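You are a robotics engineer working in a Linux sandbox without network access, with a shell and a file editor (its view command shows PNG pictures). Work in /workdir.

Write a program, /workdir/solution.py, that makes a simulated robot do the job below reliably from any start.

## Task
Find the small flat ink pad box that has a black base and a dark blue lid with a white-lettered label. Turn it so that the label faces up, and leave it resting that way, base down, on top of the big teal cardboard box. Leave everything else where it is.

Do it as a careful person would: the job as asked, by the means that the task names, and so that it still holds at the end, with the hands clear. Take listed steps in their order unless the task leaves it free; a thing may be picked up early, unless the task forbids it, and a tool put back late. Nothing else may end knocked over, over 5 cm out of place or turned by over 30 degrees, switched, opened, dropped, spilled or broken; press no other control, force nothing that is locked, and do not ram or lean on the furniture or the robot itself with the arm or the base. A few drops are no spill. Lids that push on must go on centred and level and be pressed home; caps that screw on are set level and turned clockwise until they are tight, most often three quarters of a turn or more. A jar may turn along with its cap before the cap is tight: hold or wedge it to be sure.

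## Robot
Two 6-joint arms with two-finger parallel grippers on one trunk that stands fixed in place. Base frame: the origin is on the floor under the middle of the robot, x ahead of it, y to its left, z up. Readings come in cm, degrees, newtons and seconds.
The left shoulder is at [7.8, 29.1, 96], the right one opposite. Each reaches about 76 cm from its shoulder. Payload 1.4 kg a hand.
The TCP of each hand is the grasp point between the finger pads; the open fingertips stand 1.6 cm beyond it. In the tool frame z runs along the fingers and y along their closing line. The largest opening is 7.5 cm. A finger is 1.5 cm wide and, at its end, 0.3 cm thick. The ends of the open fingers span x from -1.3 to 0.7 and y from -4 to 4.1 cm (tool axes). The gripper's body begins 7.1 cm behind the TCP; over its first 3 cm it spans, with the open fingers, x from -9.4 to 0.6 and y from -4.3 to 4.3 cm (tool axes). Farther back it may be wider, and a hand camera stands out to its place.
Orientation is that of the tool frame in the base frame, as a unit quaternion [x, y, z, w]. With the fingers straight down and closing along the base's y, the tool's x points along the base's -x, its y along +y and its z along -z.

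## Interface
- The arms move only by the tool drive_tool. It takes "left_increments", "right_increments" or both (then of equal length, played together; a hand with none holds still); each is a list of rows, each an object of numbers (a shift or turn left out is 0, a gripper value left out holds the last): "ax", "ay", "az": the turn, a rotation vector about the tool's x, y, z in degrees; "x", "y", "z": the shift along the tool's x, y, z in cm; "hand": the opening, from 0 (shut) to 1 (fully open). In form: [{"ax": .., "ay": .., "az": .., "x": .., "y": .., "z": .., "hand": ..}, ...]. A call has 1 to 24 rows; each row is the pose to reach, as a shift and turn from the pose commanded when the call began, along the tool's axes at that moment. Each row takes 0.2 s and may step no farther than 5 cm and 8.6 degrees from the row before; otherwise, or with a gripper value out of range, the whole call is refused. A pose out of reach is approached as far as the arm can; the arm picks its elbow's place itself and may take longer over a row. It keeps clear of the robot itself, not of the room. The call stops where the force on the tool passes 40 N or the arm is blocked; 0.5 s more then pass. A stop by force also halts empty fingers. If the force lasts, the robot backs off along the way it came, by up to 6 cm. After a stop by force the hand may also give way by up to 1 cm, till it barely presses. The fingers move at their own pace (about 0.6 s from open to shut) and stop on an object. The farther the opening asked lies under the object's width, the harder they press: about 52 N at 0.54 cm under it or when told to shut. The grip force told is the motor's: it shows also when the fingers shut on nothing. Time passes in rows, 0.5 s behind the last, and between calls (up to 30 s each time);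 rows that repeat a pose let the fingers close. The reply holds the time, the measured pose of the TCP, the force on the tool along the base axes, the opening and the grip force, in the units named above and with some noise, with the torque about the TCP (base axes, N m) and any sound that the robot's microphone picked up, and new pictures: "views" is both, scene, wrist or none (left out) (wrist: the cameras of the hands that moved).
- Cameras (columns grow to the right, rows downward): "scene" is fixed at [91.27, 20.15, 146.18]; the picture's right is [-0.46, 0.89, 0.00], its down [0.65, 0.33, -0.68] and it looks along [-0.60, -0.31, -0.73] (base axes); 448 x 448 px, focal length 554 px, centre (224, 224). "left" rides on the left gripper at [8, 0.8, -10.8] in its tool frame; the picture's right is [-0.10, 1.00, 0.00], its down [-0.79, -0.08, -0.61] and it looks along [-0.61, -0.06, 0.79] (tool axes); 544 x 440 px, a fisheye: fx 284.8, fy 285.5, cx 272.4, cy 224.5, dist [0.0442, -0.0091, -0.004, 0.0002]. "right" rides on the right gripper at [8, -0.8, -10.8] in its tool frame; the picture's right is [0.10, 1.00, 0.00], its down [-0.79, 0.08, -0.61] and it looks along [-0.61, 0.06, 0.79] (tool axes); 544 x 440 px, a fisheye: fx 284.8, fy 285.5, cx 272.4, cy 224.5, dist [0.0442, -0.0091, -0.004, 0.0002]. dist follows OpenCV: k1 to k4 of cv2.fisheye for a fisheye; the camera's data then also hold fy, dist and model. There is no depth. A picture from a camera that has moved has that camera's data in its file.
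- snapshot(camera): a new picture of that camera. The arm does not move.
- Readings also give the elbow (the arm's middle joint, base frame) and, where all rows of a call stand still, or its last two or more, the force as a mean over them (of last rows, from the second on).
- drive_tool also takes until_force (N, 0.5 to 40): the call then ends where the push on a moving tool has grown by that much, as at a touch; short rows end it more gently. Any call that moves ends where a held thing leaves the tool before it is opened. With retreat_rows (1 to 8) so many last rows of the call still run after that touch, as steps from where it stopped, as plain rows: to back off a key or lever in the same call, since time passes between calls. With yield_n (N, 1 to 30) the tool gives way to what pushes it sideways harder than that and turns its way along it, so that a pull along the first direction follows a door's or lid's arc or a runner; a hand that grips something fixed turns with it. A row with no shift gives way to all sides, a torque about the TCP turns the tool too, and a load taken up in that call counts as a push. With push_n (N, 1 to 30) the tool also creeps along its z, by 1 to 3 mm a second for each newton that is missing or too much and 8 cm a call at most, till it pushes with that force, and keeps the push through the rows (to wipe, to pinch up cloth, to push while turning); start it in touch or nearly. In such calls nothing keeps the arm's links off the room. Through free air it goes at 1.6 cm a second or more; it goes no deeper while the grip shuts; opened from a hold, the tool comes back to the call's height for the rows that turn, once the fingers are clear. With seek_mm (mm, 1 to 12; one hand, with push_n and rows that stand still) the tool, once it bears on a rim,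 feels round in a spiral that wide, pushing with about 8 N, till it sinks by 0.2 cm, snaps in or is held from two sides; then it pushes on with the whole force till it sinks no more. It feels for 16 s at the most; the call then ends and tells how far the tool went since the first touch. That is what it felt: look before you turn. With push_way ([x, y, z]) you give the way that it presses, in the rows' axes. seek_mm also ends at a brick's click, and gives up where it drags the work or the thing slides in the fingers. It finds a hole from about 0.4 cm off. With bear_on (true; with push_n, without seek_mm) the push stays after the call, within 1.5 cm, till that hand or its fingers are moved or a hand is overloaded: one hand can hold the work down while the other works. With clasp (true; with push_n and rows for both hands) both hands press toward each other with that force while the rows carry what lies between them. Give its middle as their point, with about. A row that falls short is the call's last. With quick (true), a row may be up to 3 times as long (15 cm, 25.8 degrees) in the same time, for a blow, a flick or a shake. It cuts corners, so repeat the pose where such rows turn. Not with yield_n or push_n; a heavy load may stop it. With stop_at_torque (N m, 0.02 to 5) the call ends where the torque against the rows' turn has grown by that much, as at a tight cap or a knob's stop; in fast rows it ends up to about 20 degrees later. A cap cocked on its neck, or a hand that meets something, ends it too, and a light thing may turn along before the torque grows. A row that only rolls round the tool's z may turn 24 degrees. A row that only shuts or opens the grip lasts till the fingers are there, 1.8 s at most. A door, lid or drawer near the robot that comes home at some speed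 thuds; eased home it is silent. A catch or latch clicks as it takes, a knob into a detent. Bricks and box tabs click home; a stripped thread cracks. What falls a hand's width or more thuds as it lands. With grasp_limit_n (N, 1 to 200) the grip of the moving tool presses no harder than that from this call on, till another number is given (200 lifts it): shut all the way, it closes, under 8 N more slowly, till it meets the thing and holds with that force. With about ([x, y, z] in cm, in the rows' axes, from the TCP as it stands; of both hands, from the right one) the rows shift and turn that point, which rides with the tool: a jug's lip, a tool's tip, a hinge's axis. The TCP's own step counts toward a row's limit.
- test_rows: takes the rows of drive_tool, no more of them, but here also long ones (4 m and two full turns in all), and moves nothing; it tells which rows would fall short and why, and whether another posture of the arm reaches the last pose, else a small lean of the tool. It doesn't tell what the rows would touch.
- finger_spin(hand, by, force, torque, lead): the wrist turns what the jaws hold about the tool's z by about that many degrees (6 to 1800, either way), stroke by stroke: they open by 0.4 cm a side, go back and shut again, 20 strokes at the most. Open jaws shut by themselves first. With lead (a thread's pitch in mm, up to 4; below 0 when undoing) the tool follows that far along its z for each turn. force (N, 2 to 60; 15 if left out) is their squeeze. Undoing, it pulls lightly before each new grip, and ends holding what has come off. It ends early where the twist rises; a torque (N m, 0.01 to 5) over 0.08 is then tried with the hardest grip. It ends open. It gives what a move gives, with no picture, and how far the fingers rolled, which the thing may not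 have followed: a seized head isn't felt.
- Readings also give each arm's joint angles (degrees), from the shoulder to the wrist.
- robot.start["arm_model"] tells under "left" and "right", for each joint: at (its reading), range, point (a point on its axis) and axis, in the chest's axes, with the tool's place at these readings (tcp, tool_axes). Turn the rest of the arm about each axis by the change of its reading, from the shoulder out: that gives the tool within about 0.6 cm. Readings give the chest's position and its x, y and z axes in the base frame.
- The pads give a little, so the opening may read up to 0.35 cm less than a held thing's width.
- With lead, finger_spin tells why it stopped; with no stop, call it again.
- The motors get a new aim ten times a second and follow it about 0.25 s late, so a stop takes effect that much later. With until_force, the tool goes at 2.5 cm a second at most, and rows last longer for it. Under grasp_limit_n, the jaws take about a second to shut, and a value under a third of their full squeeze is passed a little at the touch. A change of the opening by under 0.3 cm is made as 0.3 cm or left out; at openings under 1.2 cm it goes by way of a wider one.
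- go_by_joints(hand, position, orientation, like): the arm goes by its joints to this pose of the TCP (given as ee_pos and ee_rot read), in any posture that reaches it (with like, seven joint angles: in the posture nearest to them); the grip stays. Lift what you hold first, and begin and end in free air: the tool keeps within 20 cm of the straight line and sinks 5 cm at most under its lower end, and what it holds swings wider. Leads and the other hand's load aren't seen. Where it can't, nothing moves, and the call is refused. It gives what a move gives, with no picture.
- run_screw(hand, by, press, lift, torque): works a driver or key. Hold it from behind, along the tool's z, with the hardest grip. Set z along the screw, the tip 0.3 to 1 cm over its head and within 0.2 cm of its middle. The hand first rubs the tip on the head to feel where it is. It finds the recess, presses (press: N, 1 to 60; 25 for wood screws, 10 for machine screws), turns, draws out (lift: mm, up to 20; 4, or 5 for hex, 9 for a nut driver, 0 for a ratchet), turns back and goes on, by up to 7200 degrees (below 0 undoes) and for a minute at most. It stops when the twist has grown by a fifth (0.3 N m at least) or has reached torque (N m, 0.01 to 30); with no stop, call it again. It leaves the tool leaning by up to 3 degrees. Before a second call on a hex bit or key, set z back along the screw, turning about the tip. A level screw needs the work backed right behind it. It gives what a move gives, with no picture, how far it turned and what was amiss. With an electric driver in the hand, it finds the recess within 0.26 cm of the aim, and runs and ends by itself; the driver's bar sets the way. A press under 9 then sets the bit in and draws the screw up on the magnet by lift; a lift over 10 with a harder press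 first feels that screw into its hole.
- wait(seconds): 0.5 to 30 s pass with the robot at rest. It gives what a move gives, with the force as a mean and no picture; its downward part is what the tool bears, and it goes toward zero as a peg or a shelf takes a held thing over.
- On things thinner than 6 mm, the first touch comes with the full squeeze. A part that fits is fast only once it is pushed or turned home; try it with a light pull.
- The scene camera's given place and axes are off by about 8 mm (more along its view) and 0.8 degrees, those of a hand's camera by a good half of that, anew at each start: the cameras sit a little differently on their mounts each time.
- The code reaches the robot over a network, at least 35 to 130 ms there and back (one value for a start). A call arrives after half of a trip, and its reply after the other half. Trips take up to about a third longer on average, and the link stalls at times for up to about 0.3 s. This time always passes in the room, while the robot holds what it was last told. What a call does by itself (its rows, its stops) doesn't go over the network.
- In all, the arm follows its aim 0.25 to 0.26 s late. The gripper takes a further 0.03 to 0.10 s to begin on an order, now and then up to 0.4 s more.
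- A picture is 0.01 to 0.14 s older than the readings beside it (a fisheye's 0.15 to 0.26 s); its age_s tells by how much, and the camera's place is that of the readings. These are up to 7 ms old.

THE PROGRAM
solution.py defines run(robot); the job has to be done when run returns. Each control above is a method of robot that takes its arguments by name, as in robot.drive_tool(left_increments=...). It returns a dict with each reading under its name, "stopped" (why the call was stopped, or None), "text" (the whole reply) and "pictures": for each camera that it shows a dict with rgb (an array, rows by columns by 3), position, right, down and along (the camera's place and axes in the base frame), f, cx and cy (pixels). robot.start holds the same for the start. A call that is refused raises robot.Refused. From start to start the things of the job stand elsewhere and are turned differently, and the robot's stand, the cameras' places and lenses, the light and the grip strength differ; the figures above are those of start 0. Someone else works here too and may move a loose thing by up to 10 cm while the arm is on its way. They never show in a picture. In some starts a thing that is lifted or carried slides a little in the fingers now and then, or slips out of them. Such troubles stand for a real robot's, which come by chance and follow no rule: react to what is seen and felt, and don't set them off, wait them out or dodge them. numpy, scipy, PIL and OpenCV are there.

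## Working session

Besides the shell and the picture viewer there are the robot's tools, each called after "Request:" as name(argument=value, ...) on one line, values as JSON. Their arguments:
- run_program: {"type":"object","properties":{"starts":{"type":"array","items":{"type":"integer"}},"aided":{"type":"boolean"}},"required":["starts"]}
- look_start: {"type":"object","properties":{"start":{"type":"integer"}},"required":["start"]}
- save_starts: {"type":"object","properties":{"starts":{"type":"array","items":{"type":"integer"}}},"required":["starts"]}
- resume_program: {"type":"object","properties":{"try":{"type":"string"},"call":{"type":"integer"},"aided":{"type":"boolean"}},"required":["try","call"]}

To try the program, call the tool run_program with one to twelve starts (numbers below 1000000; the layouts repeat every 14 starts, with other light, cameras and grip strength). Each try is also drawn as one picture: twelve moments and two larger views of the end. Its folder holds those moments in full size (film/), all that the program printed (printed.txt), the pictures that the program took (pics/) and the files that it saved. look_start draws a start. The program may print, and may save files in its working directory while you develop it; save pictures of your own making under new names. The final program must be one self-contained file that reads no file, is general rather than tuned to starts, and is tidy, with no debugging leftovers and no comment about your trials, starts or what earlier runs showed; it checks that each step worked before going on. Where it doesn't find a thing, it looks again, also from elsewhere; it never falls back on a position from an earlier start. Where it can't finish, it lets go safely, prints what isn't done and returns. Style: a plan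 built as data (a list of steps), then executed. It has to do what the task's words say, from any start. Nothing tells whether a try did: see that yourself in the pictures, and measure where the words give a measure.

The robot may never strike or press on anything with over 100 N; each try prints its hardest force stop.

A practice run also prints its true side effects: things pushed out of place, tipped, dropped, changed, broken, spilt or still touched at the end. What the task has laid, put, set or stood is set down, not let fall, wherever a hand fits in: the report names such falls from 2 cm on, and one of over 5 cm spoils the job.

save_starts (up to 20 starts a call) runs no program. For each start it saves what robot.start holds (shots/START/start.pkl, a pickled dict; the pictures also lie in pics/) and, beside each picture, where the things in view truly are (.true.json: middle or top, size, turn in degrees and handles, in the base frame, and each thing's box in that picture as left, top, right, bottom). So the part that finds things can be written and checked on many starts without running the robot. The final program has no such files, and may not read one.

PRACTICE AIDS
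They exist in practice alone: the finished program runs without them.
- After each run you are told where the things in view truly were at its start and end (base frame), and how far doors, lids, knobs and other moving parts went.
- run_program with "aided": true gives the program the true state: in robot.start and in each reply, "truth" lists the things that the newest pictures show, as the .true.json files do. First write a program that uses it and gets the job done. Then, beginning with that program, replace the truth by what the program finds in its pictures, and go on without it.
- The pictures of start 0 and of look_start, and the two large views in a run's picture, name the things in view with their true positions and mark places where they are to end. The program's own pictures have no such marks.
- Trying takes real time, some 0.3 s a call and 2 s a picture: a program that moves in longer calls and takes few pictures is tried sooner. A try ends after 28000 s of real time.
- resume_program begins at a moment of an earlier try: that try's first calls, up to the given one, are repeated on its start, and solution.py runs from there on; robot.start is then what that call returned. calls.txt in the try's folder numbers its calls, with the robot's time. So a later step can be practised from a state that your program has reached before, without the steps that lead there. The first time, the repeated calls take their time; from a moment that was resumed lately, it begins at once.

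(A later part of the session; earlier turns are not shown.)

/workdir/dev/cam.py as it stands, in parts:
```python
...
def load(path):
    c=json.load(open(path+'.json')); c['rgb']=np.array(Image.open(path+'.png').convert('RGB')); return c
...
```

```bash
cd /workdir && ls -la . src dev && cat src/p1_geometry.py
```

```text
.:
total 40
drwxr-xr-x  8 agent agent 4096 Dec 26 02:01 .
drwxr-xr-x 22 root  root  4096 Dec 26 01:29 ..
drwxr-xr-x  3 agent agent 4096 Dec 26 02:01 dev
drwxr-xr-x  2 agent agent 4096 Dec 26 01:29 pics
drwxr-xr-x 11 agent agent 4096 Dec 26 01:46 runs
drwxr-xr-x 42 agent agent 4096 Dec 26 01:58 shots
-rw-r--r--  1 agent agent 1147 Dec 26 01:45 solution.py
drwxr-xr-x  2 agent agent 4096 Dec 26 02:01 src
drwxr-xr-x  3 agent agent 4096 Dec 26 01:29 start0

dev:
total 6212
drwxr-xr-x 3 agent agent    4096 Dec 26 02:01 .
drwxr-xr-x 8 agent agent    4096 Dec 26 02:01 ..
drwxr-xr-x 2 agent agent    4096 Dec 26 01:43 __pycache__
-rw-r--r-- 1 agent agent 1932696 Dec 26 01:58 a.png
-rw-r--r-- 1 agent agent 2024174 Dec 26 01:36 b.png
-rw-r--r-- 1 agent agent    2566 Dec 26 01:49 bundle.py
-rw-r--r-- 1 agent agent 2334891 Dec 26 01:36 c.png
-rw-r--r-- 1 agent agent     632 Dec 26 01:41 cam.py
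-rw-r--r-- 1 agent agent     613 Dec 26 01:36 crop.py
-rw-r--r-- 1 agent agent    2030 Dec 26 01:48 err.py
-rw-r--r-- 1 agent agent    1053 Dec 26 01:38 feas.py
-rw-r--r-- 1 agent agent    1052 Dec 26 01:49 fing.py
-rw-r--r-- 1 agent agent    3288 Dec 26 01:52 fing2.py
-rw-r--r-- 1 agent agent    1074 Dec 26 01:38 kin.py
-rw-r--r-- 1 agent agent    2630 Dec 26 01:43 mot.py
-rw-r--r-- 1 agent agent     711 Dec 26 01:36 sheet.py
-rw-r--r-- 1 agent agent    1266 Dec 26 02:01 tv.py
-rw-r--r-- 1 agent agent    3577 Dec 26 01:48 vis.py

src:
total 36
drwxr-xr-x 2 agent agent  4096 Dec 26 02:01 .
drwxr-xr-x 8 agent agent  4096 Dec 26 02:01 ..
-rw-r--r-- 1 agent agent  4893 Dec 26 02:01 p1_geometry.py
-rw-r--r-- 1 agent agent 17279 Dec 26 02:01 p2_vision.py
"""Turn the dark blue ink pad label up and leave it on top of the teal box.

The job goes in rounds. Each round looks for the box and the pad, builds a list of steps for
one transfer of the pad, and executes it. The pad is held by its ends with slanted fingers, so
a quarter turn of the hand lays it flat. Where one hand cannot both fetch it and reach the box,
the pad is first laid on a bare spot of the table. The arms' readings are only roughly right,
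so every close move is steered by the hand's own camera. Lengths are in cm, angles in degrees,
and poses are 4 x 4 matrices or arrays of them.
"""
import itertools
from collections import namedtuple

import cv2
import numpy as np
from scipy.optimize import least_squares
from scipy.spatial.transform import Rotation

X, Y, UP = np.eye(3)
SIGNS = np.array(list(itertools.product((-1.0, 1.0), repeat=3)))

# The things, about their middles. The pad's z is the way its label faces.
PAD_HALF = np.array([3.1, 2.2, 0.85])
LID = (np.array([-3.11, -2.18, -0.05]), np.array([3.11, 2.18, 0.85]))
BASE = (np.array([-2.95, -2.08, -0.85]), np.array([2.95, 2.08, -0.05]))
BOX_HALF = np.array([7.5, 5.0, 4.5])
USUAL_TABLE_HEIGHT = 75.0

# The gripper, in the tool frame. A finger's rim is listed as (x, thickness, z).
FULL_OPENING = 7.5
FRONT_RIM = np.array([[0.65, 2.7, -5.5], [0.65, 1.99, -4.0], [0.65, 1.4, -2.7],
                      [0.65, 0.82, -1.3], [0.65, 0.55, 0.0], [0.65, 0.28, 1.6]])
BACK_RIM = np.array([[-0.55, 0.28, 1.6], [-1.8, 0.55, 0.0], [-2.9, 0.82, -1.3], [-4.0, 1.4, -2.7],
                     [-5.3, 1.99, -4.0], [-7.5, 2.4, -5.0], [-9.8, 2.7, -5.5]])
FINGER_OUTLINE = np.array([*FRONT_RIM[[1, 3, 4, 5]], [0.65, 0, 1.6], [-0.52, 0, 1.6],
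                           [-2.19, 0, -0.5], [-4.16, 0, -3.6]])


class Setback(Exception):
    """A step did not work out; the round begins anew."""


# ---------------------------------------------------------------- geometry

def unit(v):
    return v / np.linalg.norm(v, axis=-1, keepdims=True)


def frame(position, axes=np.eye(3)):
    position = np.asarray(position, float)
    pose = np.zeros(np.broadcast_shapes(position.shape[:-1], axes.shape[:-2]) + (4, 4))
    pose[..., :3, :3], pose[..., :3, 3], pose[..., 3, 3] = axes, position, 1.0
    return pose


def turned(vector):
    """The turn by a rotation vector."""
    vector = np.asarray(vector, float)
    axes = Rotation.from_rotvec(vector.reshape(-1, 3), degrees=True).as_matrix()
    return frame(np.zeros(3), axes.reshape(vector.shape[:-1] + (3, 3)))


def spin(axis, angles):
    return turned(np.multiply.outer(angles, axis))


def turn_of(pose):
    return Rotation.from_matrix(pose[..., :3, :3]).as_rotvec(degrees=True)


def place_of(pose):
    return pose[..., :3, 3]


def inverse(pose):
    axes = np.swapaxes(pose[..., :3, :3], -1, -2)
    return frame(-(axes @ pose[..., :3, 3:])[..., 0], axes)


def carried(pose, points):
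    """Points of a body, brought to where the pose puts them."""
    return points @ np.swapaxes(pose[..., :3, :3], -1, -2) + pose[..., None, :3, 3]


def nudged(pose, step):
    """The pose shifted by step[:3] and turned about its own origin by step[3:], in outer axes."""
    return frame(place_of(pose) + step[..., :3], (turned(step[..., 3:]) @ pose)[..., :3, :3])


def gap_between(a, b):
    """The distance and the angle between two poses."""
    change = inverse(a) @ b
    return np.linalg.norm(place_of(change), axis=-1), np.linalg.norm(turn_of(change), axis=-1)


def foot_of(pose, half):
    """The height of a box's lowest corner."""
    return pose[..., 2, 3] - np.abs(pose[..., 2, :3]) @ half


def distance_to_box(points, pose, half):
    beyond = np.abs((points - place_of(pose)) @ pose[:3, :3]) - half
    return np.linalg.norm(np.maximum(beyond, 0), axis=-1) + np.minimum(beyond.max(-1), 0)


def ray_depths(origin, rays, poses, low, high):
    """How far each ray goes till it meets a box, for each pose of the box; inf for a miss."""
    back = inverse(poses)
    start = carried(back, origin[None])[:, 0].astype(np.float32)
    near, far = 0.0, np.inf
    for axis in range(3):
        way = back[:, axis, :3].astype(np.float32) @ rays.T.astype(np.float32) + 1e-9
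        a, b = ((np.float32(end[axis]) - start[:, axis, None]) / way for end in (low, high))
        near, far = np.maximum(near, np.minimum(a, b)), np.minimum(far, np.maximum(a, b))
    return np.where(near < far, near, np.inf)


def rounded_box(low, high, radius):
    """The corner points of a box with rounded edges."""
    centres = np.where(SIGNS > 0, high - radius, low + radius)
    ways = unit((SIGNS[1:] + 1) / 2)
    return np.unique((centres[:, None] + radius * SIGNS[:, None] * ways).reshape(-1, 3), axis=0)


def on_fingers(points, opening):
    """Points of one finger, put on both fingers at this opening."""
    return [(points + Y * opening / 2) * [1, side, 1] for side in (-1, 1)]
```

```bash
cd /workdir && cat src/p2_vision.py
```

```text
# ---------------------------------------------------------------- pictures

def sample(image, pixels):
    pixels = pixels.astype(np.float32)
    return cv2.remap(image, pixels[..., 0], pixels[..., 1], cv2.INTER_LINEAR,
                     borderMode=cv2.BORDER_REPLICATE)


def camera_pose(picture):
    axes = np.stack([picture[name] for name in ("right", "down", "along")], axis=1)
    return frame(picture["position"], Rotation.from_matrix(axes).as_matrix())


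class View:
    """A picture, the camera that took it, and maps of the colours that matter."""

    def __init__(self, picture, pose=None):
        self.pose = camera_pose(picture) if pose is None else pose
        self.origin = place_of(self.pose)
        self.focal = np.array([picture["f"], picture.get("fy", picture["f"])])
        self.centre = np.array([picture["cx"], picture["cy"]]) - 0.5
        self.fisheye = [*picture["dist"][::-1], 1] if picture.get("model") == "fisheye" else None
        self.rgb = cv2.GaussianBlur(np.asarray(picture["rgb"], np.float32), (0, 0), 0.6)
        r, g, b = np.moveaxis(self.rgb, 2, 0)
        self.blue = np.minimum((b - r) / (b + r + 20), 1.6 * (b - g) / (b + g + 20))
        self.teal = np.minimum((g - r) / (g + r + 20), 0.4 - 2 * (b - g) / (b + g + 20))
        self.wood = (r - b > 0.2 * r + 6) & (g > 0.42 * r) & (g < 1.02 * r) & (g > b)
        self.seen = np.ones(r.shape, np.uint8)
        if self.fisheye:
            rows, columns = np.indices(r.shape)
            self.seen[np.hypot(columns - self.centre[0], rows - self.centre[1])
                      > 1.04 * self.focal[0]] = 0

    def project(self, points):
        local = (points - self.origin) @ self.pose[:3, :3]
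        if not self.fisheye:
            return local[..., :2] / np.maximum(local[..., 2:], 1e-3) * self.focal + self.centre
        radius = np.linalg.norm(local[..., :2], axis=-1, keepdims=True) + 1e-9
        angle = np.arctan2(radius, local[..., 2:])
        bent = angle * np.polyval(self.fisheye, np.minimum(angle, 1.3) ** 2)
        return local[..., :2] * bent / radius * self.focal + self.centre

    def rays(self, pixels):
        flat = (pixels - self.centre) / self.focal
        bent = np.linalg.norm(flat, axis=-1, keepdims=True) + 1e-9
        angle = bent if self.fisheye else np.arctan(bent)
        for _ in range(6 if self.fisheye else 0):
            angle = bent / np.polyval(self.fisheye, angle ** 2)
        return np.concatenate([flat * np.sin(angle) / bent, np.cos(angle)], -1) @ self.pose[:3, :3].T

    def shows(self, pixels, border=0):
        size = np.array(self.seen.shape[::-1]) - 1
        inside = ((pixels >= border) & (pixels <= size - border)).all(-1)
        column, row = np.moveaxis(np.clip(pixels, 0, size).round().astype(int), -1, 0)
        return inside & (self.seen[row, column] > 0)

    def hide(self, points, margin):
        """Leaves out what a convex body with these corners covers."""
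        hull = cv2.convexHull(self.project(points).round().astype(np.int32))
        cv2.fillConvexPoly(self.seen, hull, 0)
        cv2.polylines(self.seen, [hull], True, 0, 2 * margin)

    def hide_gripper(self, tool, opening):
        for finger in on_fingers(np.vstack([FRONT_RIM[0], FINGER_OUTLINE]), opening):
            outline = self.project(carried(tool, finger))
            rim = np.vstack([outline, outline[[-1, 0]] + [0, 60]]).round().astype(np.int32)
            cv2.fillPoly(self.seen, [rim], 0)
            cv2.polylines(self.seen, [rim], True, 0, 3)
        self.seen[int(self.project(carried(tool, FRONT_RIM[:1] * [1, 0, 1]))[0, 1]):] = 0

    def black(self, pixels):
        """How black each pixel is, against the brightness round the given pixels."""
        value = self.rgb.max(2)
        bright = np.percentile(sample(value, pixels[None]), 80)
        warmth = (self.rgb[..., 0] - self.rgb[..., 2]) / (value + 30)
        return np.clip(np.minimum((0.8 - value / bright) / 0.25, (0.3 - warmth) / 0.15), 0, 1)


def camera_mount(picture, tool):
    """Where a hand's camera truly sits in the tool frame, from the outline of its open fingers."""
    view = View(picture, inverse(tool) @ camera_pose(picture))
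    points, ways = [], []
    for side, corners in zip((-1, 1), on_fingers(FINGER_OUTLINE, FULL_OPENING)):
        for a, b, count in zip(corners, corners[1:], (12, 6, 8, 2, 6, 8, 8)):
            points.append(a + np.outer((np.arange(count) + 0.5) / count, b - a))
            ways.append(np.tile(side * unit(b - a), (count, 1)))
    points, ways = np.vstack(points), np.vstack(ways)
    normals = unit(view.project(points + 0.01 * ways) - view.project(points))[:, ::-1] * [-1, 1]

    across, along = np.arange(-1.2, 1.21, 0.08), np.arange(-2.0, 2.01, 0.2)
    shifts = np.stack(np.meshgrid(across, across, along), -1).reshape(-1, 3) @ view.pose[:3, :3].T
    pixels = view.project(points - shifts[:, None])
    level = np.log(cv2.GaussianBlur(view.rgb, (0, 0), 1.2) + 20)
    contrast = (sample(level, pixels + 2 * normals) - sample(level, pixels - 2 * normals)).max(2)
    shift = shifts[np.argmax(np.clip(contrast, -0.3, 0.4).mean(1))]

    for reach in (4, 2):
        steps = np.arange(-reach - 1, reach + 1.01, 0.25)
        pixels = view.project(points - shift)
        profile = sample(view.rgb, pixels[:, None] + steps[:, None] * normals[:, None])
        slope = np.linalg.norm(profile[:, 8:] - profile[:, :-8], axis=2)
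        weight = np.maximum(slope - 0.7 * slope.max(1, keepdims=True), 0) + 1e-9
        edges = pixels + (weight @ steps[4:-4] / weight.sum(1))[:, None] * normals
        clear = slope.max(1) > 12
        fit = least_squares(lambda s: ((view.project(points - s) - edges) * normals).sum(1) * clear,
                            shift, loss="cauchy", f_scale=0.7)
        shift = fit.x
    return frame(shift) @ view.pose, np.mean(clear & (np.abs(fit.fun) < 1.0))


# ---------------------------------------------------------------- finding things

Sighting = namedtuple("Sighting", "score pose")
PAD_RESTS = np.array([*spin(X, [0, 30, 60, 87, 135, 180]), spin(Y, 90)])
LID_POINTS = rounded_box(*LID, 0.2)
PAD_POINTS = np.vstack([LID_POINTS, rounded_box(*BASE, 0.2)])


def blobs(view, colour, seed_levels, least_pixels):
    """Filled masks of the patches of a colour, each cut at a share of its own strength."""
    found = []
    for seed_level in seed_levels:
        seeds = ((colour > seed_level) & (view.seen > 0)).astype(np.uint8)
        count, labels, stats, _ = cv2.connectedComponentsWithStats(seeds)
        for k in sorted(range(1, count), key=lambda k: -stats[k, cv2.CC_STAT_AREA])[:12]:
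            seed = labels == k
            if seed.sum() < least_pixels or any(mask[seed].mean() > 0.3 for mask in found):
                continue
            wide = (colour > 0.45 * np.median(colour[seed])) & (view.seen > 0)
            parts = cv2.connectedComponents(wide.astype(np.uint8))[1]
            part = (parts == np.bincount(parts[seed & wide]).argmax()).astype(np.uint8)
            contours = cv2.findContours(part, cv2.RETR_EXTERNAL, cv2.CHAIN_APPROX_SIMPLE)[0]
            found.append(cv2.drawContours(part, contours, -1, 1, -1).astype(np.float32))
    return found


def pixels_round(view, pixel, radius, count):
    steps = np.linspace(-radius, radius, count)
    pixels = np.stack(np.meshgrid(steps, steps), -1).reshape(-1, 2)
    pixels = pixel + pixels[np.linalg.norm(pixels, axis=1) <= radius]
    return pixels[view.shows(pixels)]


def centre_of(mask):
    return np.argwhere(mask > 0).mean(0)[::-1]


def on_level(view, pixel, heights):
    """Where a pixel's ray comes down to these heights."""
    ray = view.rays(pixel)
    return view.origin + np.multiply.outer((heights - view.origin[2]) / min(ray[2], -0.05), ray)


def climb(score, pose, view, stride, rounds):
    """Pattern search for the best place and heading of an upright or resting thing."""
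    sight = unit(place_of(pose) - view.origin)
    across = unit(np.cross(sight, view.pose[:3, 1]))
    ways = np.zeros((4, 6))
    ways[:3, :3], ways[3, 5] = [across, np.cross(sight, across), 3 * sight], 12
    ways = np.vstack([np.zeros(6), ways, -ways, ways[1:3].sum(0), -ways[1:3].sum(0)])
    for _ in range(rounds):
        trials = nudged(pose, stride * ways)
        scores = score(trials)
        pose = trials[np.argmax(scores)]
        stride *= 0.6 if np.argmax(scores) == 0 else 1
        if stride < 0.04:
            break
    return Sighting(scores.max(), pose)


def match_pad(view, mask, supports):
    """The resting pose of the pad that explains a blue patch best, and how well it does."""
    middle = centre_of(mask)
    distance = np.linalg.norm(on_level(view, middle, np.mean(supports) + 1.5) - view.origin)
    pixels = pixels_round(view, middle, 7.5 * view.focal[0] / distance, 64)
    rays = view.rays(pixels)
    blue = sample(mask, pixels[None])[0]
    black = sample(view.black(pixels), pixels[None])[0] * (1 - blue)
    outside = mask.sum() * (distance * 63 / 15 / view.focal[0]) ** 2 - blue.sum()

    def parts(poses):
        lid, base = (ray_depths(view.origin, rays, poses, *part) for part in (LID, BASE))
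        return (lid < base).astype(np.float32), (base < lid).astype(np.float32)

    def score(poses):
        lid, base = parts(poses)
        agreed = lid @ blue + 0.6 * base @ black
        claimed = lid @ (1 - blue) + blue.sum() + max(outside, 0) + 0.6 * base.sum(1) + 1
        floating = np.abs(foot_of(poses, PAD_HALF)[:, None] - supports).min(1)
        return agreed / claimed - 0.006 * floating ** 2

    starts = []
    for support, rest in itertools.product(supports, PAD_RESTS):
        poses = spin(UP, np.arange(0, 360, 15)) @ rest
        poses[:, :3, 3] = on_level(view, middle, support - foot_of(rest, PAD_HALF))
        lid = parts(poses)[0] + 1e-6
        drawn = lid @ pixels / lid.sum(1, keepdims=True)
        poses[:, :3, 3] = [on_level(view, 2 * middle - at, poses[0, 2, 3]) for at in drawn]
        scores = score(poses)
        starts += [Sighting(scores[k], poses[k]) for k in np.argsort(-scores)[:2]]
    starts.sort(key=lambda s: -s.score)
    return max((climb(score, s.pose, view, 0.4, 24) for s in starts[:6]), key=lambda s: s.score)


def pad_sightings(view, table, box, within):
    """The blue patches that could be the pad, best first; within() tells which places count."""
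    found = []
    for mask in blobs(view, view.blue, (0.25, 0.11), 12):
        middle, supports = centre_of(mask), [table]
        top = box[2, 3] + BOX_HALF[2]
        if distance_to_box(on_level(view, middle, top), box, BOX_HALF) < 3:
            supports.append(top)
        places = on_level(view, middle, np.array(supports) + 1.5)
        areas = mask.sum() * (np.linalg.norm(places - view.origin, axis=1) / view.focal[0]) ** 2
        if any(within(place) and 0.8 < area < 60 for place, area in zip(places, areas)):
            found.append(match_pad(view, mask, np.array(supports)))
    return sorted(found, key=lambda s: -s.score)


def box_sighting(view, table, within, expected=None):
    """The pose of the teal box that explains a teal patch best, or None."""
    found = []
    for mask in blobs(view, view.teal, (0.14,), 150):
        place = on_level(view, centre_of(mask), table + 1.4 * BOX_HALF[2])
        distance = np.linalg.norm(place - view.origin)
        if within(place) and mask.sum() * (distance / view.focal[0]) ** 2 > 12:
            found.append((mask, place, distance))
    if not found:
        return None
    mask, place, distance = max(found, key=lambda f: f[0].sum())
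    mask = np.maximum.reduce([m for m, p, _ in found if np.linalg.norm(p - place) < 14])
    pixels = pixels_round(view, centre_of(mask), view.focal[0] * np.arctan(17 / distance), 80)
    rays = view.rays(pixels)
    teal = sample(mask, pixels[None])[0]
    # Grey, white or blue pixels may belong to something in front of the box, so they count less.
    other = (1 - teal) * (0.3 + 0.7 * sample(view.wood.astype(np.float32), pixels[None])[0])

    def score(poses):
        box = np.isfinite(ray_depths(view.origin, rays, poses, -BOX_HALF, BOX_HALF))
        doubt = 0.002 * (foot_of(poses, BOX_HALF) - table) ** 2
        if expected is not None:
            doubt += 0.004 * np.minimum(np.linalg.norm(place_of(poses - expected), axis=1), 6)
        return box @ teal / (teal.sum() + box @ other + 1) - doubt

    poses = frame([*place[:2], table + BOX_HALF[2]]) @ spin(UP, np.arange(0, 180, 30))
    starts = [*poses] if expected is None else [*poses, expected]
    best = max((climb(score, pose, view, 1.5, 12) for pose in starts), key=lambda s: s.score)
    return climb(score, best.pose, view, 0.5, 40)


def silhouette(view, body, pose):
    """Points along the outline of a convex body, their pixels and the outward normals there."""
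    corners = carried(pose, body) - view.origin
    sight = unit(corners.mean(0))
    across = unit(np.cross(view.pose[:3, 1], sight))
    flat = corners @ np.stack([across, np.cross(sight, across)], 1) / (corners @ sight)[:, None]
    hull = body[cv2.convexHull(flat.astype(np.float32), returnPoints=False)[:, 0]]
    ends = view.project(carried(pose, hull))
    points, ways = [np.zeros((0, 3))], [np.zeros((0, 3))]
    for k in range(len(hull)):
        count = int(np.linalg.norm(ends[k] - ends[k - 1]) / 3)
        if count > 1:
            way = hull[k] - hull[k - 1]
            points.append(hull[k - 1] + np.outer((np.arange(count) + 0.5) / count, way))
            ways.append(np.tile(unit(way), (count, 1)))
    points, ways = np.vstack(points), np.vstack(ways)
    pixels = view.project(carried(pose, points))
    normals = unit(view.project(carried(pose, points + 0.01 * ways)) - pixels)[:, ::-1] * [1, -1]
    return points, pixels, normals


def edge_offsets(member, shade, pixels, normals, reach):
    """How far out along each normal a thing's colour ends, and how clearly it does."""
    steps = np.arange(-reach - 3, reach + 3.01, 0.5)
    lines = pixels[:, None] + steps[:, None] * normals[:, None]
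    aside = normals[:, None, ::-1] * [1, -1]
    member, shade = (sum(sample(image, lines + k * aside) for k in (-1, 0, 1)) / 3
                     for image in (member, shade))
    drop = np.lib.stride_tricks.sliding_window_view(member, 13, axis=1) @ np.sign(6 - np.arange(13)) / 6
    best = np.argmax(drop * (1 - 0.3 * (steps[6:-6] / reach) ** 2), axis=1)
    window = np.take_along_axis(shade, best[:, None] + np.arange(13), axis=1)
    inner, outer = window[:, :2].mean(1, keepdims=True), window[:, -2:].mean(1, keepdims=True)
    share = np.clip((window - outer) / np.maximum(inner - outer, 1.0), 0, 1)
    return steps[best] + 0.5 * share.sum(1) - 0.25, drop[np.arange(len(drop)), best]


def fit_outline(view, body, member, shade, pose, reaches, leeway):
    """Fits a body's outline to the edge of its colour; the score is the share that agrees.

    leeway is the turn from the given pose that weighs as much as a pixel of misfit.
    """
    step = np.zeros(6)
    for reach in reaches:
        points, pixels, normals = silhouette(view, body, nudged(pose, step))
        visible = view.shows(pixels - 2 * normals, 5)
        if visible.sum() < 20:
            return Sighting(0.0, pose)
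        offsets, clearness = edge_offsets(member, shade, pixels, normals, reach)
        edges = pixels + offsets[:, None] * normals
        used = visible & (clearness > 0.3) & view.shows(edges - 2 * normals, 5)

        def misfit(trial):
            return ((view.project(carried(nudged(pose, trial), points)) - edges) * normals).sum(1)

        for _ in range(4):
            now = misfit(step)
            slopes = np.stack([misfit(step + 1e-3 * way) - now for way in np.eye(6)], 1) / 1e-3
            weights = used / (1 + (now / (0.25 * reach)) ** 2)
            hold = np.diag([0.3] * 3 + [leeway ** -2] * 3)
            step = step - np.linalg.solve(slopes.T * weights @ slopes + hold,
                                          slopes.T * weights @ now + hold @ step)
    return Sighting(np.sum(used & (np.abs(misfit(step)) < 1.5)) / visible.sum(), nudged(pose, step))


def membership(view, colour, pose, half):
    """A colour's map, scaled to run from 0 to 1 for the thing at this pose."""
    pixels = view.project(carried(pose, half * np.random.default_rng(0).uniform(-1, 1, (400, 3))))
    values = sample(colour, pixels[None])[0][view.shows(pixels)]
    level = max(np.percentile(values, 70) if len(values) else 0.0, 0.12)
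    return np.clip((colour / level - 0.15) / 0.5, 0, 1)


def fit_pad(view, pose, reaches, leeway):
    """The pad's exact pose: by the lid's outline from the label side, else by its whole outline."""
    member, body = membership(view, view.blue, pose, PAD_HALF), LID_POINTS
    if unit(view.origin - place_of(pose)) @ pose[:3, 2] < 0.25:
        around = view.project(carried(pose, np.vstack([1.5 * PAD_POINTS, 2 * PAD_POINTS])))
        member, body = np.maximum(member, view.black(around)), PAD_POINTS
    return fit_outline(view, body, member, view.rgb[..., 2] - view.rgb[..., 0], pose, reaches, leeway)


def fit_box(view, pose):
    member = membership(view, view.teal, pose, BOX_HALF)
    return fit_outline(view, SIGNS * BOX_HALF, member, view.rgb[..., 1] - view.rgb[..., 0],
                       pose, (14, 7, 3), 1.0)
```

```bash
cd /workdir && cat dev/kin.py dev/mot.py dev/tv.py dev/err.py dev/sheet.py; cat solution.py
```

```text
import numpy as np
UP=np.array([0,0,1.])
def ik(side,p,R):
    base=np.array([6.0,30.0*side,96.0])
    W=p+R@np.array([-4.4,0,-16.63])-base
    az=np.arctan2(W[1],W[0]); r=np.array([np.cos(az),np.sin(az),0]); l=np.array([-r[1],r[0],0])
    z=R[:,2]; x=R[:,0]
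    beta=np.arcsin(np.clip(z@l,-1,1)); t3=np.arctan2(z@r,z[2])%(2*np.pi)
    e=np.cos(t3)*r-np.sin(t3)*UP
    gam=np.arctan2(x@np.cross(z,e),x@e)
    a=W@r-2.0-7.4*np.sin(t3); b=W[2]-7.4*np.cos(t3)
    D=np.hypot(a,b); L1,L2=26.4,25.22
    c=(D*D-L1*L1-L2*L2)/(2*L1*L2)
    if abs(c)>1: return None
    el=np.arccos(c); t1=np.arctan2(a,b)-np.arctan2(L2*np.sin(el),L1+L2*np.cos(el))
    q=np.degrees([az,t1,el,t3-t1-el,beta,gam]); q[2]+=13.78; q[3]-=13.78
    return q
LO=np.array([-148,-88,13.78+15,-88,-88,-118]);HI=np.array([148,118,175,88,88,118])
def margin(q): return -99 if q is None else min((q-LO).min(),(HI-q).min())
def tool(h,a):
    h=np.radians(h);a=np.radians(a);u=np.array([np.cos(h),np.sin(h),0])
    z=u*np.sin(a)-UP*np.cos(a);x=-u*np.cos(a)-UP*np.sin(a)
    return np.stack([x,np.cross(z,x),z],1)
import numpy as np
from scipy.spatial.transform import Rotation as Rot
from kin import *
def fk(side,q):
    az,t1,el,w,beta,gam=np.radians(q); t2=t1+el-np.radians(13.78); t3=t1+el+w
    r=np.array([np.cos(az),np.sin(az),0]); l=np.array([-r[1],r[0],0])
    d=lambda t:np.sin(t)*r+np.cos(t)*UP
    W=np.array([6.0,30.0*side,96.0])+2*r+26.4*d(t1)+25.22*d(t2)+7.4*d(t3)
    z=np.cos(beta)*d(t3)+np.sin(beta)*l; e=np.cos(t3)*r-np.sin(t3)*UP
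    x=np.cos(gam)*e+np.sin(gam)*np.cross(z,e)
    R=np.stack([x,np.cross(z,x),z],1)
    return W-R@np.array([-4.4,0,-16.63]),R
class Hand:
    def __init__(s,robot,name):
        s.robot=robot;s.name=name;s.side=1 if name=='left' else -1;s.r=robot.start
    @property
    def p(s): return np.array(s.r[s.name+'_ee_pos'])
    @property
    def R(s): return Rot.from_quat(s.r[s.name+'_ee_rot']).as_matrix()
    def play(s,poses,views='none',grip=None,**kw):
        p0,R0=s.p,s.R
        for i in range(0,len(poses),24):
            rows=[]
            for p,R in poses[i:i+24]:
                d=R0.T@(p-p0);a=Rot.from_matrix(R0.T@R).as_rotvec(degrees=True)
                row=dict(zip(('x','y','z','ax','ay','az'),map(float,[*d,*a])))
                if grip is not None: row['hand']=grip
                rows.append(row)
            last=i+24>=len(poses)
            s.r=s.robot.drive_tool(**{s.name+'_increments':rows},views=views if last else 'none',**kw)
            if s.r['stopped']: print('STOP',s.r['stopped']); break
            p0,R0=p,R
        return s.r
    def line(s,p,R=None,step=2.5,hold=0,**kw):
        R=s.R if R is None else R
        a=Rot.from_matrix(s.R.T@R).as_rotvec()
        n=int(max(1,np.ceil(np.linalg.norm(p-s.p)/step),np.ceil(np.degrees(np.linalg.norm(a))/6)))
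        ps=[(s.p+(p-s.p)*k/n,s.R@Rot.from_rotvec(a*k/n).as_matrix()) for k in range(1,n+1)]
        return s.play(ps+ps[-1:]*hold,**kw)
    def joint(s,p,R,**kw):
        q0=ik(s.side,s.p,s.R);q1=ik(s.side,p,R)
        n=2
        while True:
            ps=[fk(s.side,q0+(q1-q0)*k/n) for k in range(n+1)]
            if all(np.linalg.norm(a[0]-b[0])<3 and np.degrees(Rot.from_matrix(a[1].T@b[1]).magnitude())<7 for a,b in zip(ps,ps[1:])): break
            n+=1
        return s.play(ps[1:],**kw)
    def show(s,tag,p=None,R=None):
        r=s.r;n=s.name
        t=[x for x in r.get('truth',[]) if x['name']=='ink pad case']
        print(tag,r['clock'],'p',s.p,'err',None if p is None else (s.p-p).round(2),None if R is None else Rot.from_matrix(s.R@R.T).as_rotvec(degrees=True).round(1),'F',r[n+'_force'],'w',r[n+'_width'],r[n+'_finger_force'],[(x['centre'],x['yaw'],x['tilt']) for x in t[:1]])
import sys,pickle,json,time;sys.path.insert(0,'dev')
exec(open('src/p1_geometry.py').read()+open('src/p2_vision.py').read())
np.set_printoptions(precision=1,suppress=True,linewidth=200)
within=lambda p: p[0]>20 and min(np.hypot(p[0]-6,p[1]-30),np.hypot(p[0]-6,p[1]+30))<82
for s in range(40):
    st=pickle.load(open(f'shots/{s}/start.pkl','rb'));T=json.load(open(f'shots/{s}/pics/000_scene.true.json'))['things']
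    pad=[x for x in T if x['name']=='ink pad case' and x['tilt']>50][0]; box=[x for x in T if x['name']=='supply box'][0]
    t=time.time();v=View(st['pictures']['scene'])
    b=box_sighting(v,75,within);f=fit_box(v,b.pose);t1=time.time()
    yaw=lambda P:(np.degrees(np.arctan2(P[1,0],P[0,0]))-box['yaw']+90)%180-90
    S=pad_sightings(v,foot_of(b.pose,BOX_HALF),b.pose,within)
    Q=[camera_mount(st['pictures'][n],frame(st[n+'_ee_pos'],Rotation.from_quat(st[n+'_ee_rot']).as_matrix()))[1] for n in('left','right')]
    print(s,f'box {b.score:.2f}',place_of(b.pose)-box['centre'],f'{yaw(b.pose):.0f} fit {f.score:.2f}',place_of(f.pose)-box['centre'],'| pad',f'{S[0].score:.2f}',place_of(S[0].pose)-pad['centre'],f'tilt {np.degrees(np.arccos(S[0].pose[2,2])):.0f}',[round(float(x.score),2) for x in S[1:3]],f'{t1-t:.1f}s mount {Q[0]:.2f} {Q[1]:.2f}')
import sys,pickle;sys.path.insert(0,'dev')
from vis import *; from sheet import sheet
np.set_printoptions(precision=2,suppress=True,linewidth=200)
def truth(st):
    T=st['truth']
    pad=[x for x in T if x['name']=='ink pad case' and x['tilt']>50][0]; box=[x for x in T if x['name']=='supply box'][0]
    Rp=turn(UP*np.radians(pad['yaw']))@turn([-np.radians(pad['tilt']),0,0])
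    return (np.array(pad['centre']),Rp),(np.array(box['centre']),turn(UP*np.radians(box['yaw'])))
if __name__=='__main__':
  ims=[]
  for s in (0,3,8,10,15,20):
    st,log=pickle.load(open(f'runs/005_start{s}/log.pkl','rb'))
    pad,box=truth(st)
    for tag,n,r in log[:3]:
        v=View(r['pictures'][n]);tcp=np.array(r[n+'_ee_pos']);Rt=Rotation.from_quat(r[n+'_ee_rot']).as_matrix()
        m,lin=blue(v.rgb)
        N,lab,stats,cen=cv2.connectedComponentsWithStats((m>.7).astype(np.uint8))
        c=v.project(pad[0])[0];k=min((k for k in range(1,N) if stats[k,4]>1200),key=lambda k:np.linalg.norm(cen[k]-c))
        p=v.origin+v.rays(cen[k])[0]*np.linalg.norm(pad[0]-v.origin);R=pad[1]
        for reach in (12,6,3,3):
            pts,at,nrm=outline(v,LID,p,R);off,stg=edges(m,lin,at,nrm,reach);ok=stg>.35
            tg=at+off[:,None]*nrm
            def res(x): return np.r_[((v.project(pts[ok]@(turn(x[3:])@R).T+p+x[:3])-tg[ok])*nrm[ok]).sum(1),x[3:]/.1]
            o=least_squares(res,np.zeros(6),loss='cauchy',f_scale=reach/6);p=p+o.x[:3];R=turn(o.x[3:])@R
        E=pad[1]@R.T; t=E@(tcp-p)+pad[0]-tcp
        print(s,tag,'rot err in tool',Rt.T@Rotation.from_matrix(E).as_rotvec(degrees=True),'tcp err in tool',Rt.T@t,'base',t,'rms',np.median(abs(o.fun)).round(2),ok.mean().round(2))
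        im=cv2.resize(r['pictures'][n]['rgb'],None,fx=3,fy=3,interpolation=cv2.INTER_CUBIC)
        for a in tg[ok]: cv2.circle(im,tuple(((a+.5)*3-.5).round().astype(int)),1,(0,255,0),-1)
        cx,cy=(v.project(p)[0]*3).astype(int);ims.append(cv2.copyMakeBorder(im,200,200,200,200,0)[cy+70:cy+330,cx+25:cx+375])
  sheet(ims[::3]+ims[2::3],4,'dev/a.png')
import sys,pickle,numpy as np,cv2
from PIL import Image
def sheet(ims,cols,out):
    h=max(i.shape[0] for i in ims); w=max(i.shape[1] for i in ims)
    rows=(len(ims)+cols-1)//cols
    S=np.zeros((rows*h,cols*w,3),np.uint8)
    for k,i in enumerate(ims):
        S[k//cols*h:k//cols*h+i.shape[0],k%cols*w:k%cols*w+i.shape[1]]=i
    Image.fromarray(S).save(out)
if __name__=='__main__':
    cam=sys.argv[1]; starts=[int(a) for a in sys.argv[3:]]
    ims=[]
    for s in starts:
        d=pickle.load(open(f'shots/{s}/start.pkl','rb'))
        im=d['pictures'][cam]['rgb'].copy()
        cv2.putText(im,str(s),(5,25),0,0.9,(255,255,0),2)
        ims.append(im)
    sheet(ims,4 if cam=='scene' else 3,sys.argv[2])
import sys; sys.path.insert(0,'/workdir/dev')
from mot import *
import pickle
def run(robot):
    T=robot.start['truth']
    pad=[x for x in T if x['name']=='ink pad case' and x['tilt']>50][0]; box=[x for x in T if x['name']=='supply box'][0]
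    L=Hand(robot,'left');Rr=Hand(robot,'right')
    if pad['yaw']>100: L,Rr=Rr,L
    Rr.joint(np.array([24,33*Rr.side,103.]),tool(0,0))
    log=[]
    def keep(tag): log.append((tag,L.name,L.r))
    h=pad['yaw']-90;a=46
    R=tool(h,a);u=np.array([np.cos(np.radians(h)),np.sin(np.radians(h)),0]);n=-u*np.cos(.122)+UP*np.sin(.122)
    g=np.array(pad['centre'])+n*1.15+UP*0.2
    p=g-u*5+UP*15; L.joint(p,R,views='wrist');keep('hi')
    for d in (9,4.5):
        p=g-R[:,2]*d; L.line(p,R,views='wrist');keep(f'd{d}')
    p=g-u*5+UP*15; L.line(p,R)
    c=np.array(box['centre'])+UP*(4.5+2.0)
    best=max((min(margin(ik(L.side,c+UP*k,tool(y,a-83))) for k in (3,6)),y) for y in range(0,360,5))
    if best[0]>3:
        L.joint(c+UP*6,tool(best[1],a-83),views='wrist');keep('over')
        L.line(c+UP*3,tool(best[1],a-83),views='wrist');keep('over2')
    pickle.dump((robot.start,log),open('log.pkl','wb'))
```

View /workdir/start0/pics/000_scene.png

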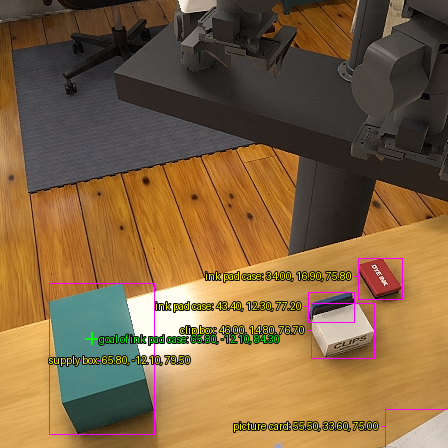

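```bash
cd /workdir && python dev/sheet.py scene dev/a.png 1 2 3 4 5 6 7 8 9 10 11 12 && python - <<'E'
import json
T=json.load(open('shots/3/pics/000_scene.true.json'))
for t in T['things']: print(t)
print([k for k in T])
E
```

```text
{'name': 'ink pad case', 'centre': [61.8, -1.0, 77.2], 'size': [6.2, 4.4, 1.7], 'yaw': 45.0, 'tilt': 83, 'foot_top_z': [74.9, 79.5], 'box': [159, 322, 179, 366]}
{'name': 'supply box', 'centre': [51.2, -7.6, 79.5], 'size': [15.0, 10.0, 9.0], 'yaw': 158.0, 'tilt': 0, 'foot_top_z': [75.0, 84.0], 'box': [119, 240, 222, 333]}
{'name': 'filled resin mould', 'centre': [52.3, -35.4, 75.8], 'size': [6.0, 4.5, 1.6], 'yaw': -135.0, 'tilt': 0, 'foot_top_z': [75.0, 76.6], 'box': [43, 248, 68, 274]}
{'name': 'filled resin mould', 'centre': [58.7, -29.0, 75.8], 'size': [6.0, 4.5, 1.6], 'yaw': -135.0, 'tilt': 0, 'foot_top_z': [75.0, 76.6], 'box': [43, 274, 70, 302]}
{'name': 'kraft gift box', 'centre': [42.4, -43.8, 76.5], 'size': [10.0, 7.5, 3.0], 'yaw': -135.0, 'tilt': 0, 'foot_top_z': [75.0, 78.0], 'box': [39, 205, 77, 244]}
{'name': 'clip box', 'centre': [64.3, -3.5, 76.7], 'size': [7.0, 5.0, 3.5], 'yaw': 45.0, 'tilt': 0, 'foot_top_z': [75.0, 78.5], 'box': [129, 326, 167, 376]}
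['time_s', 'things']
```

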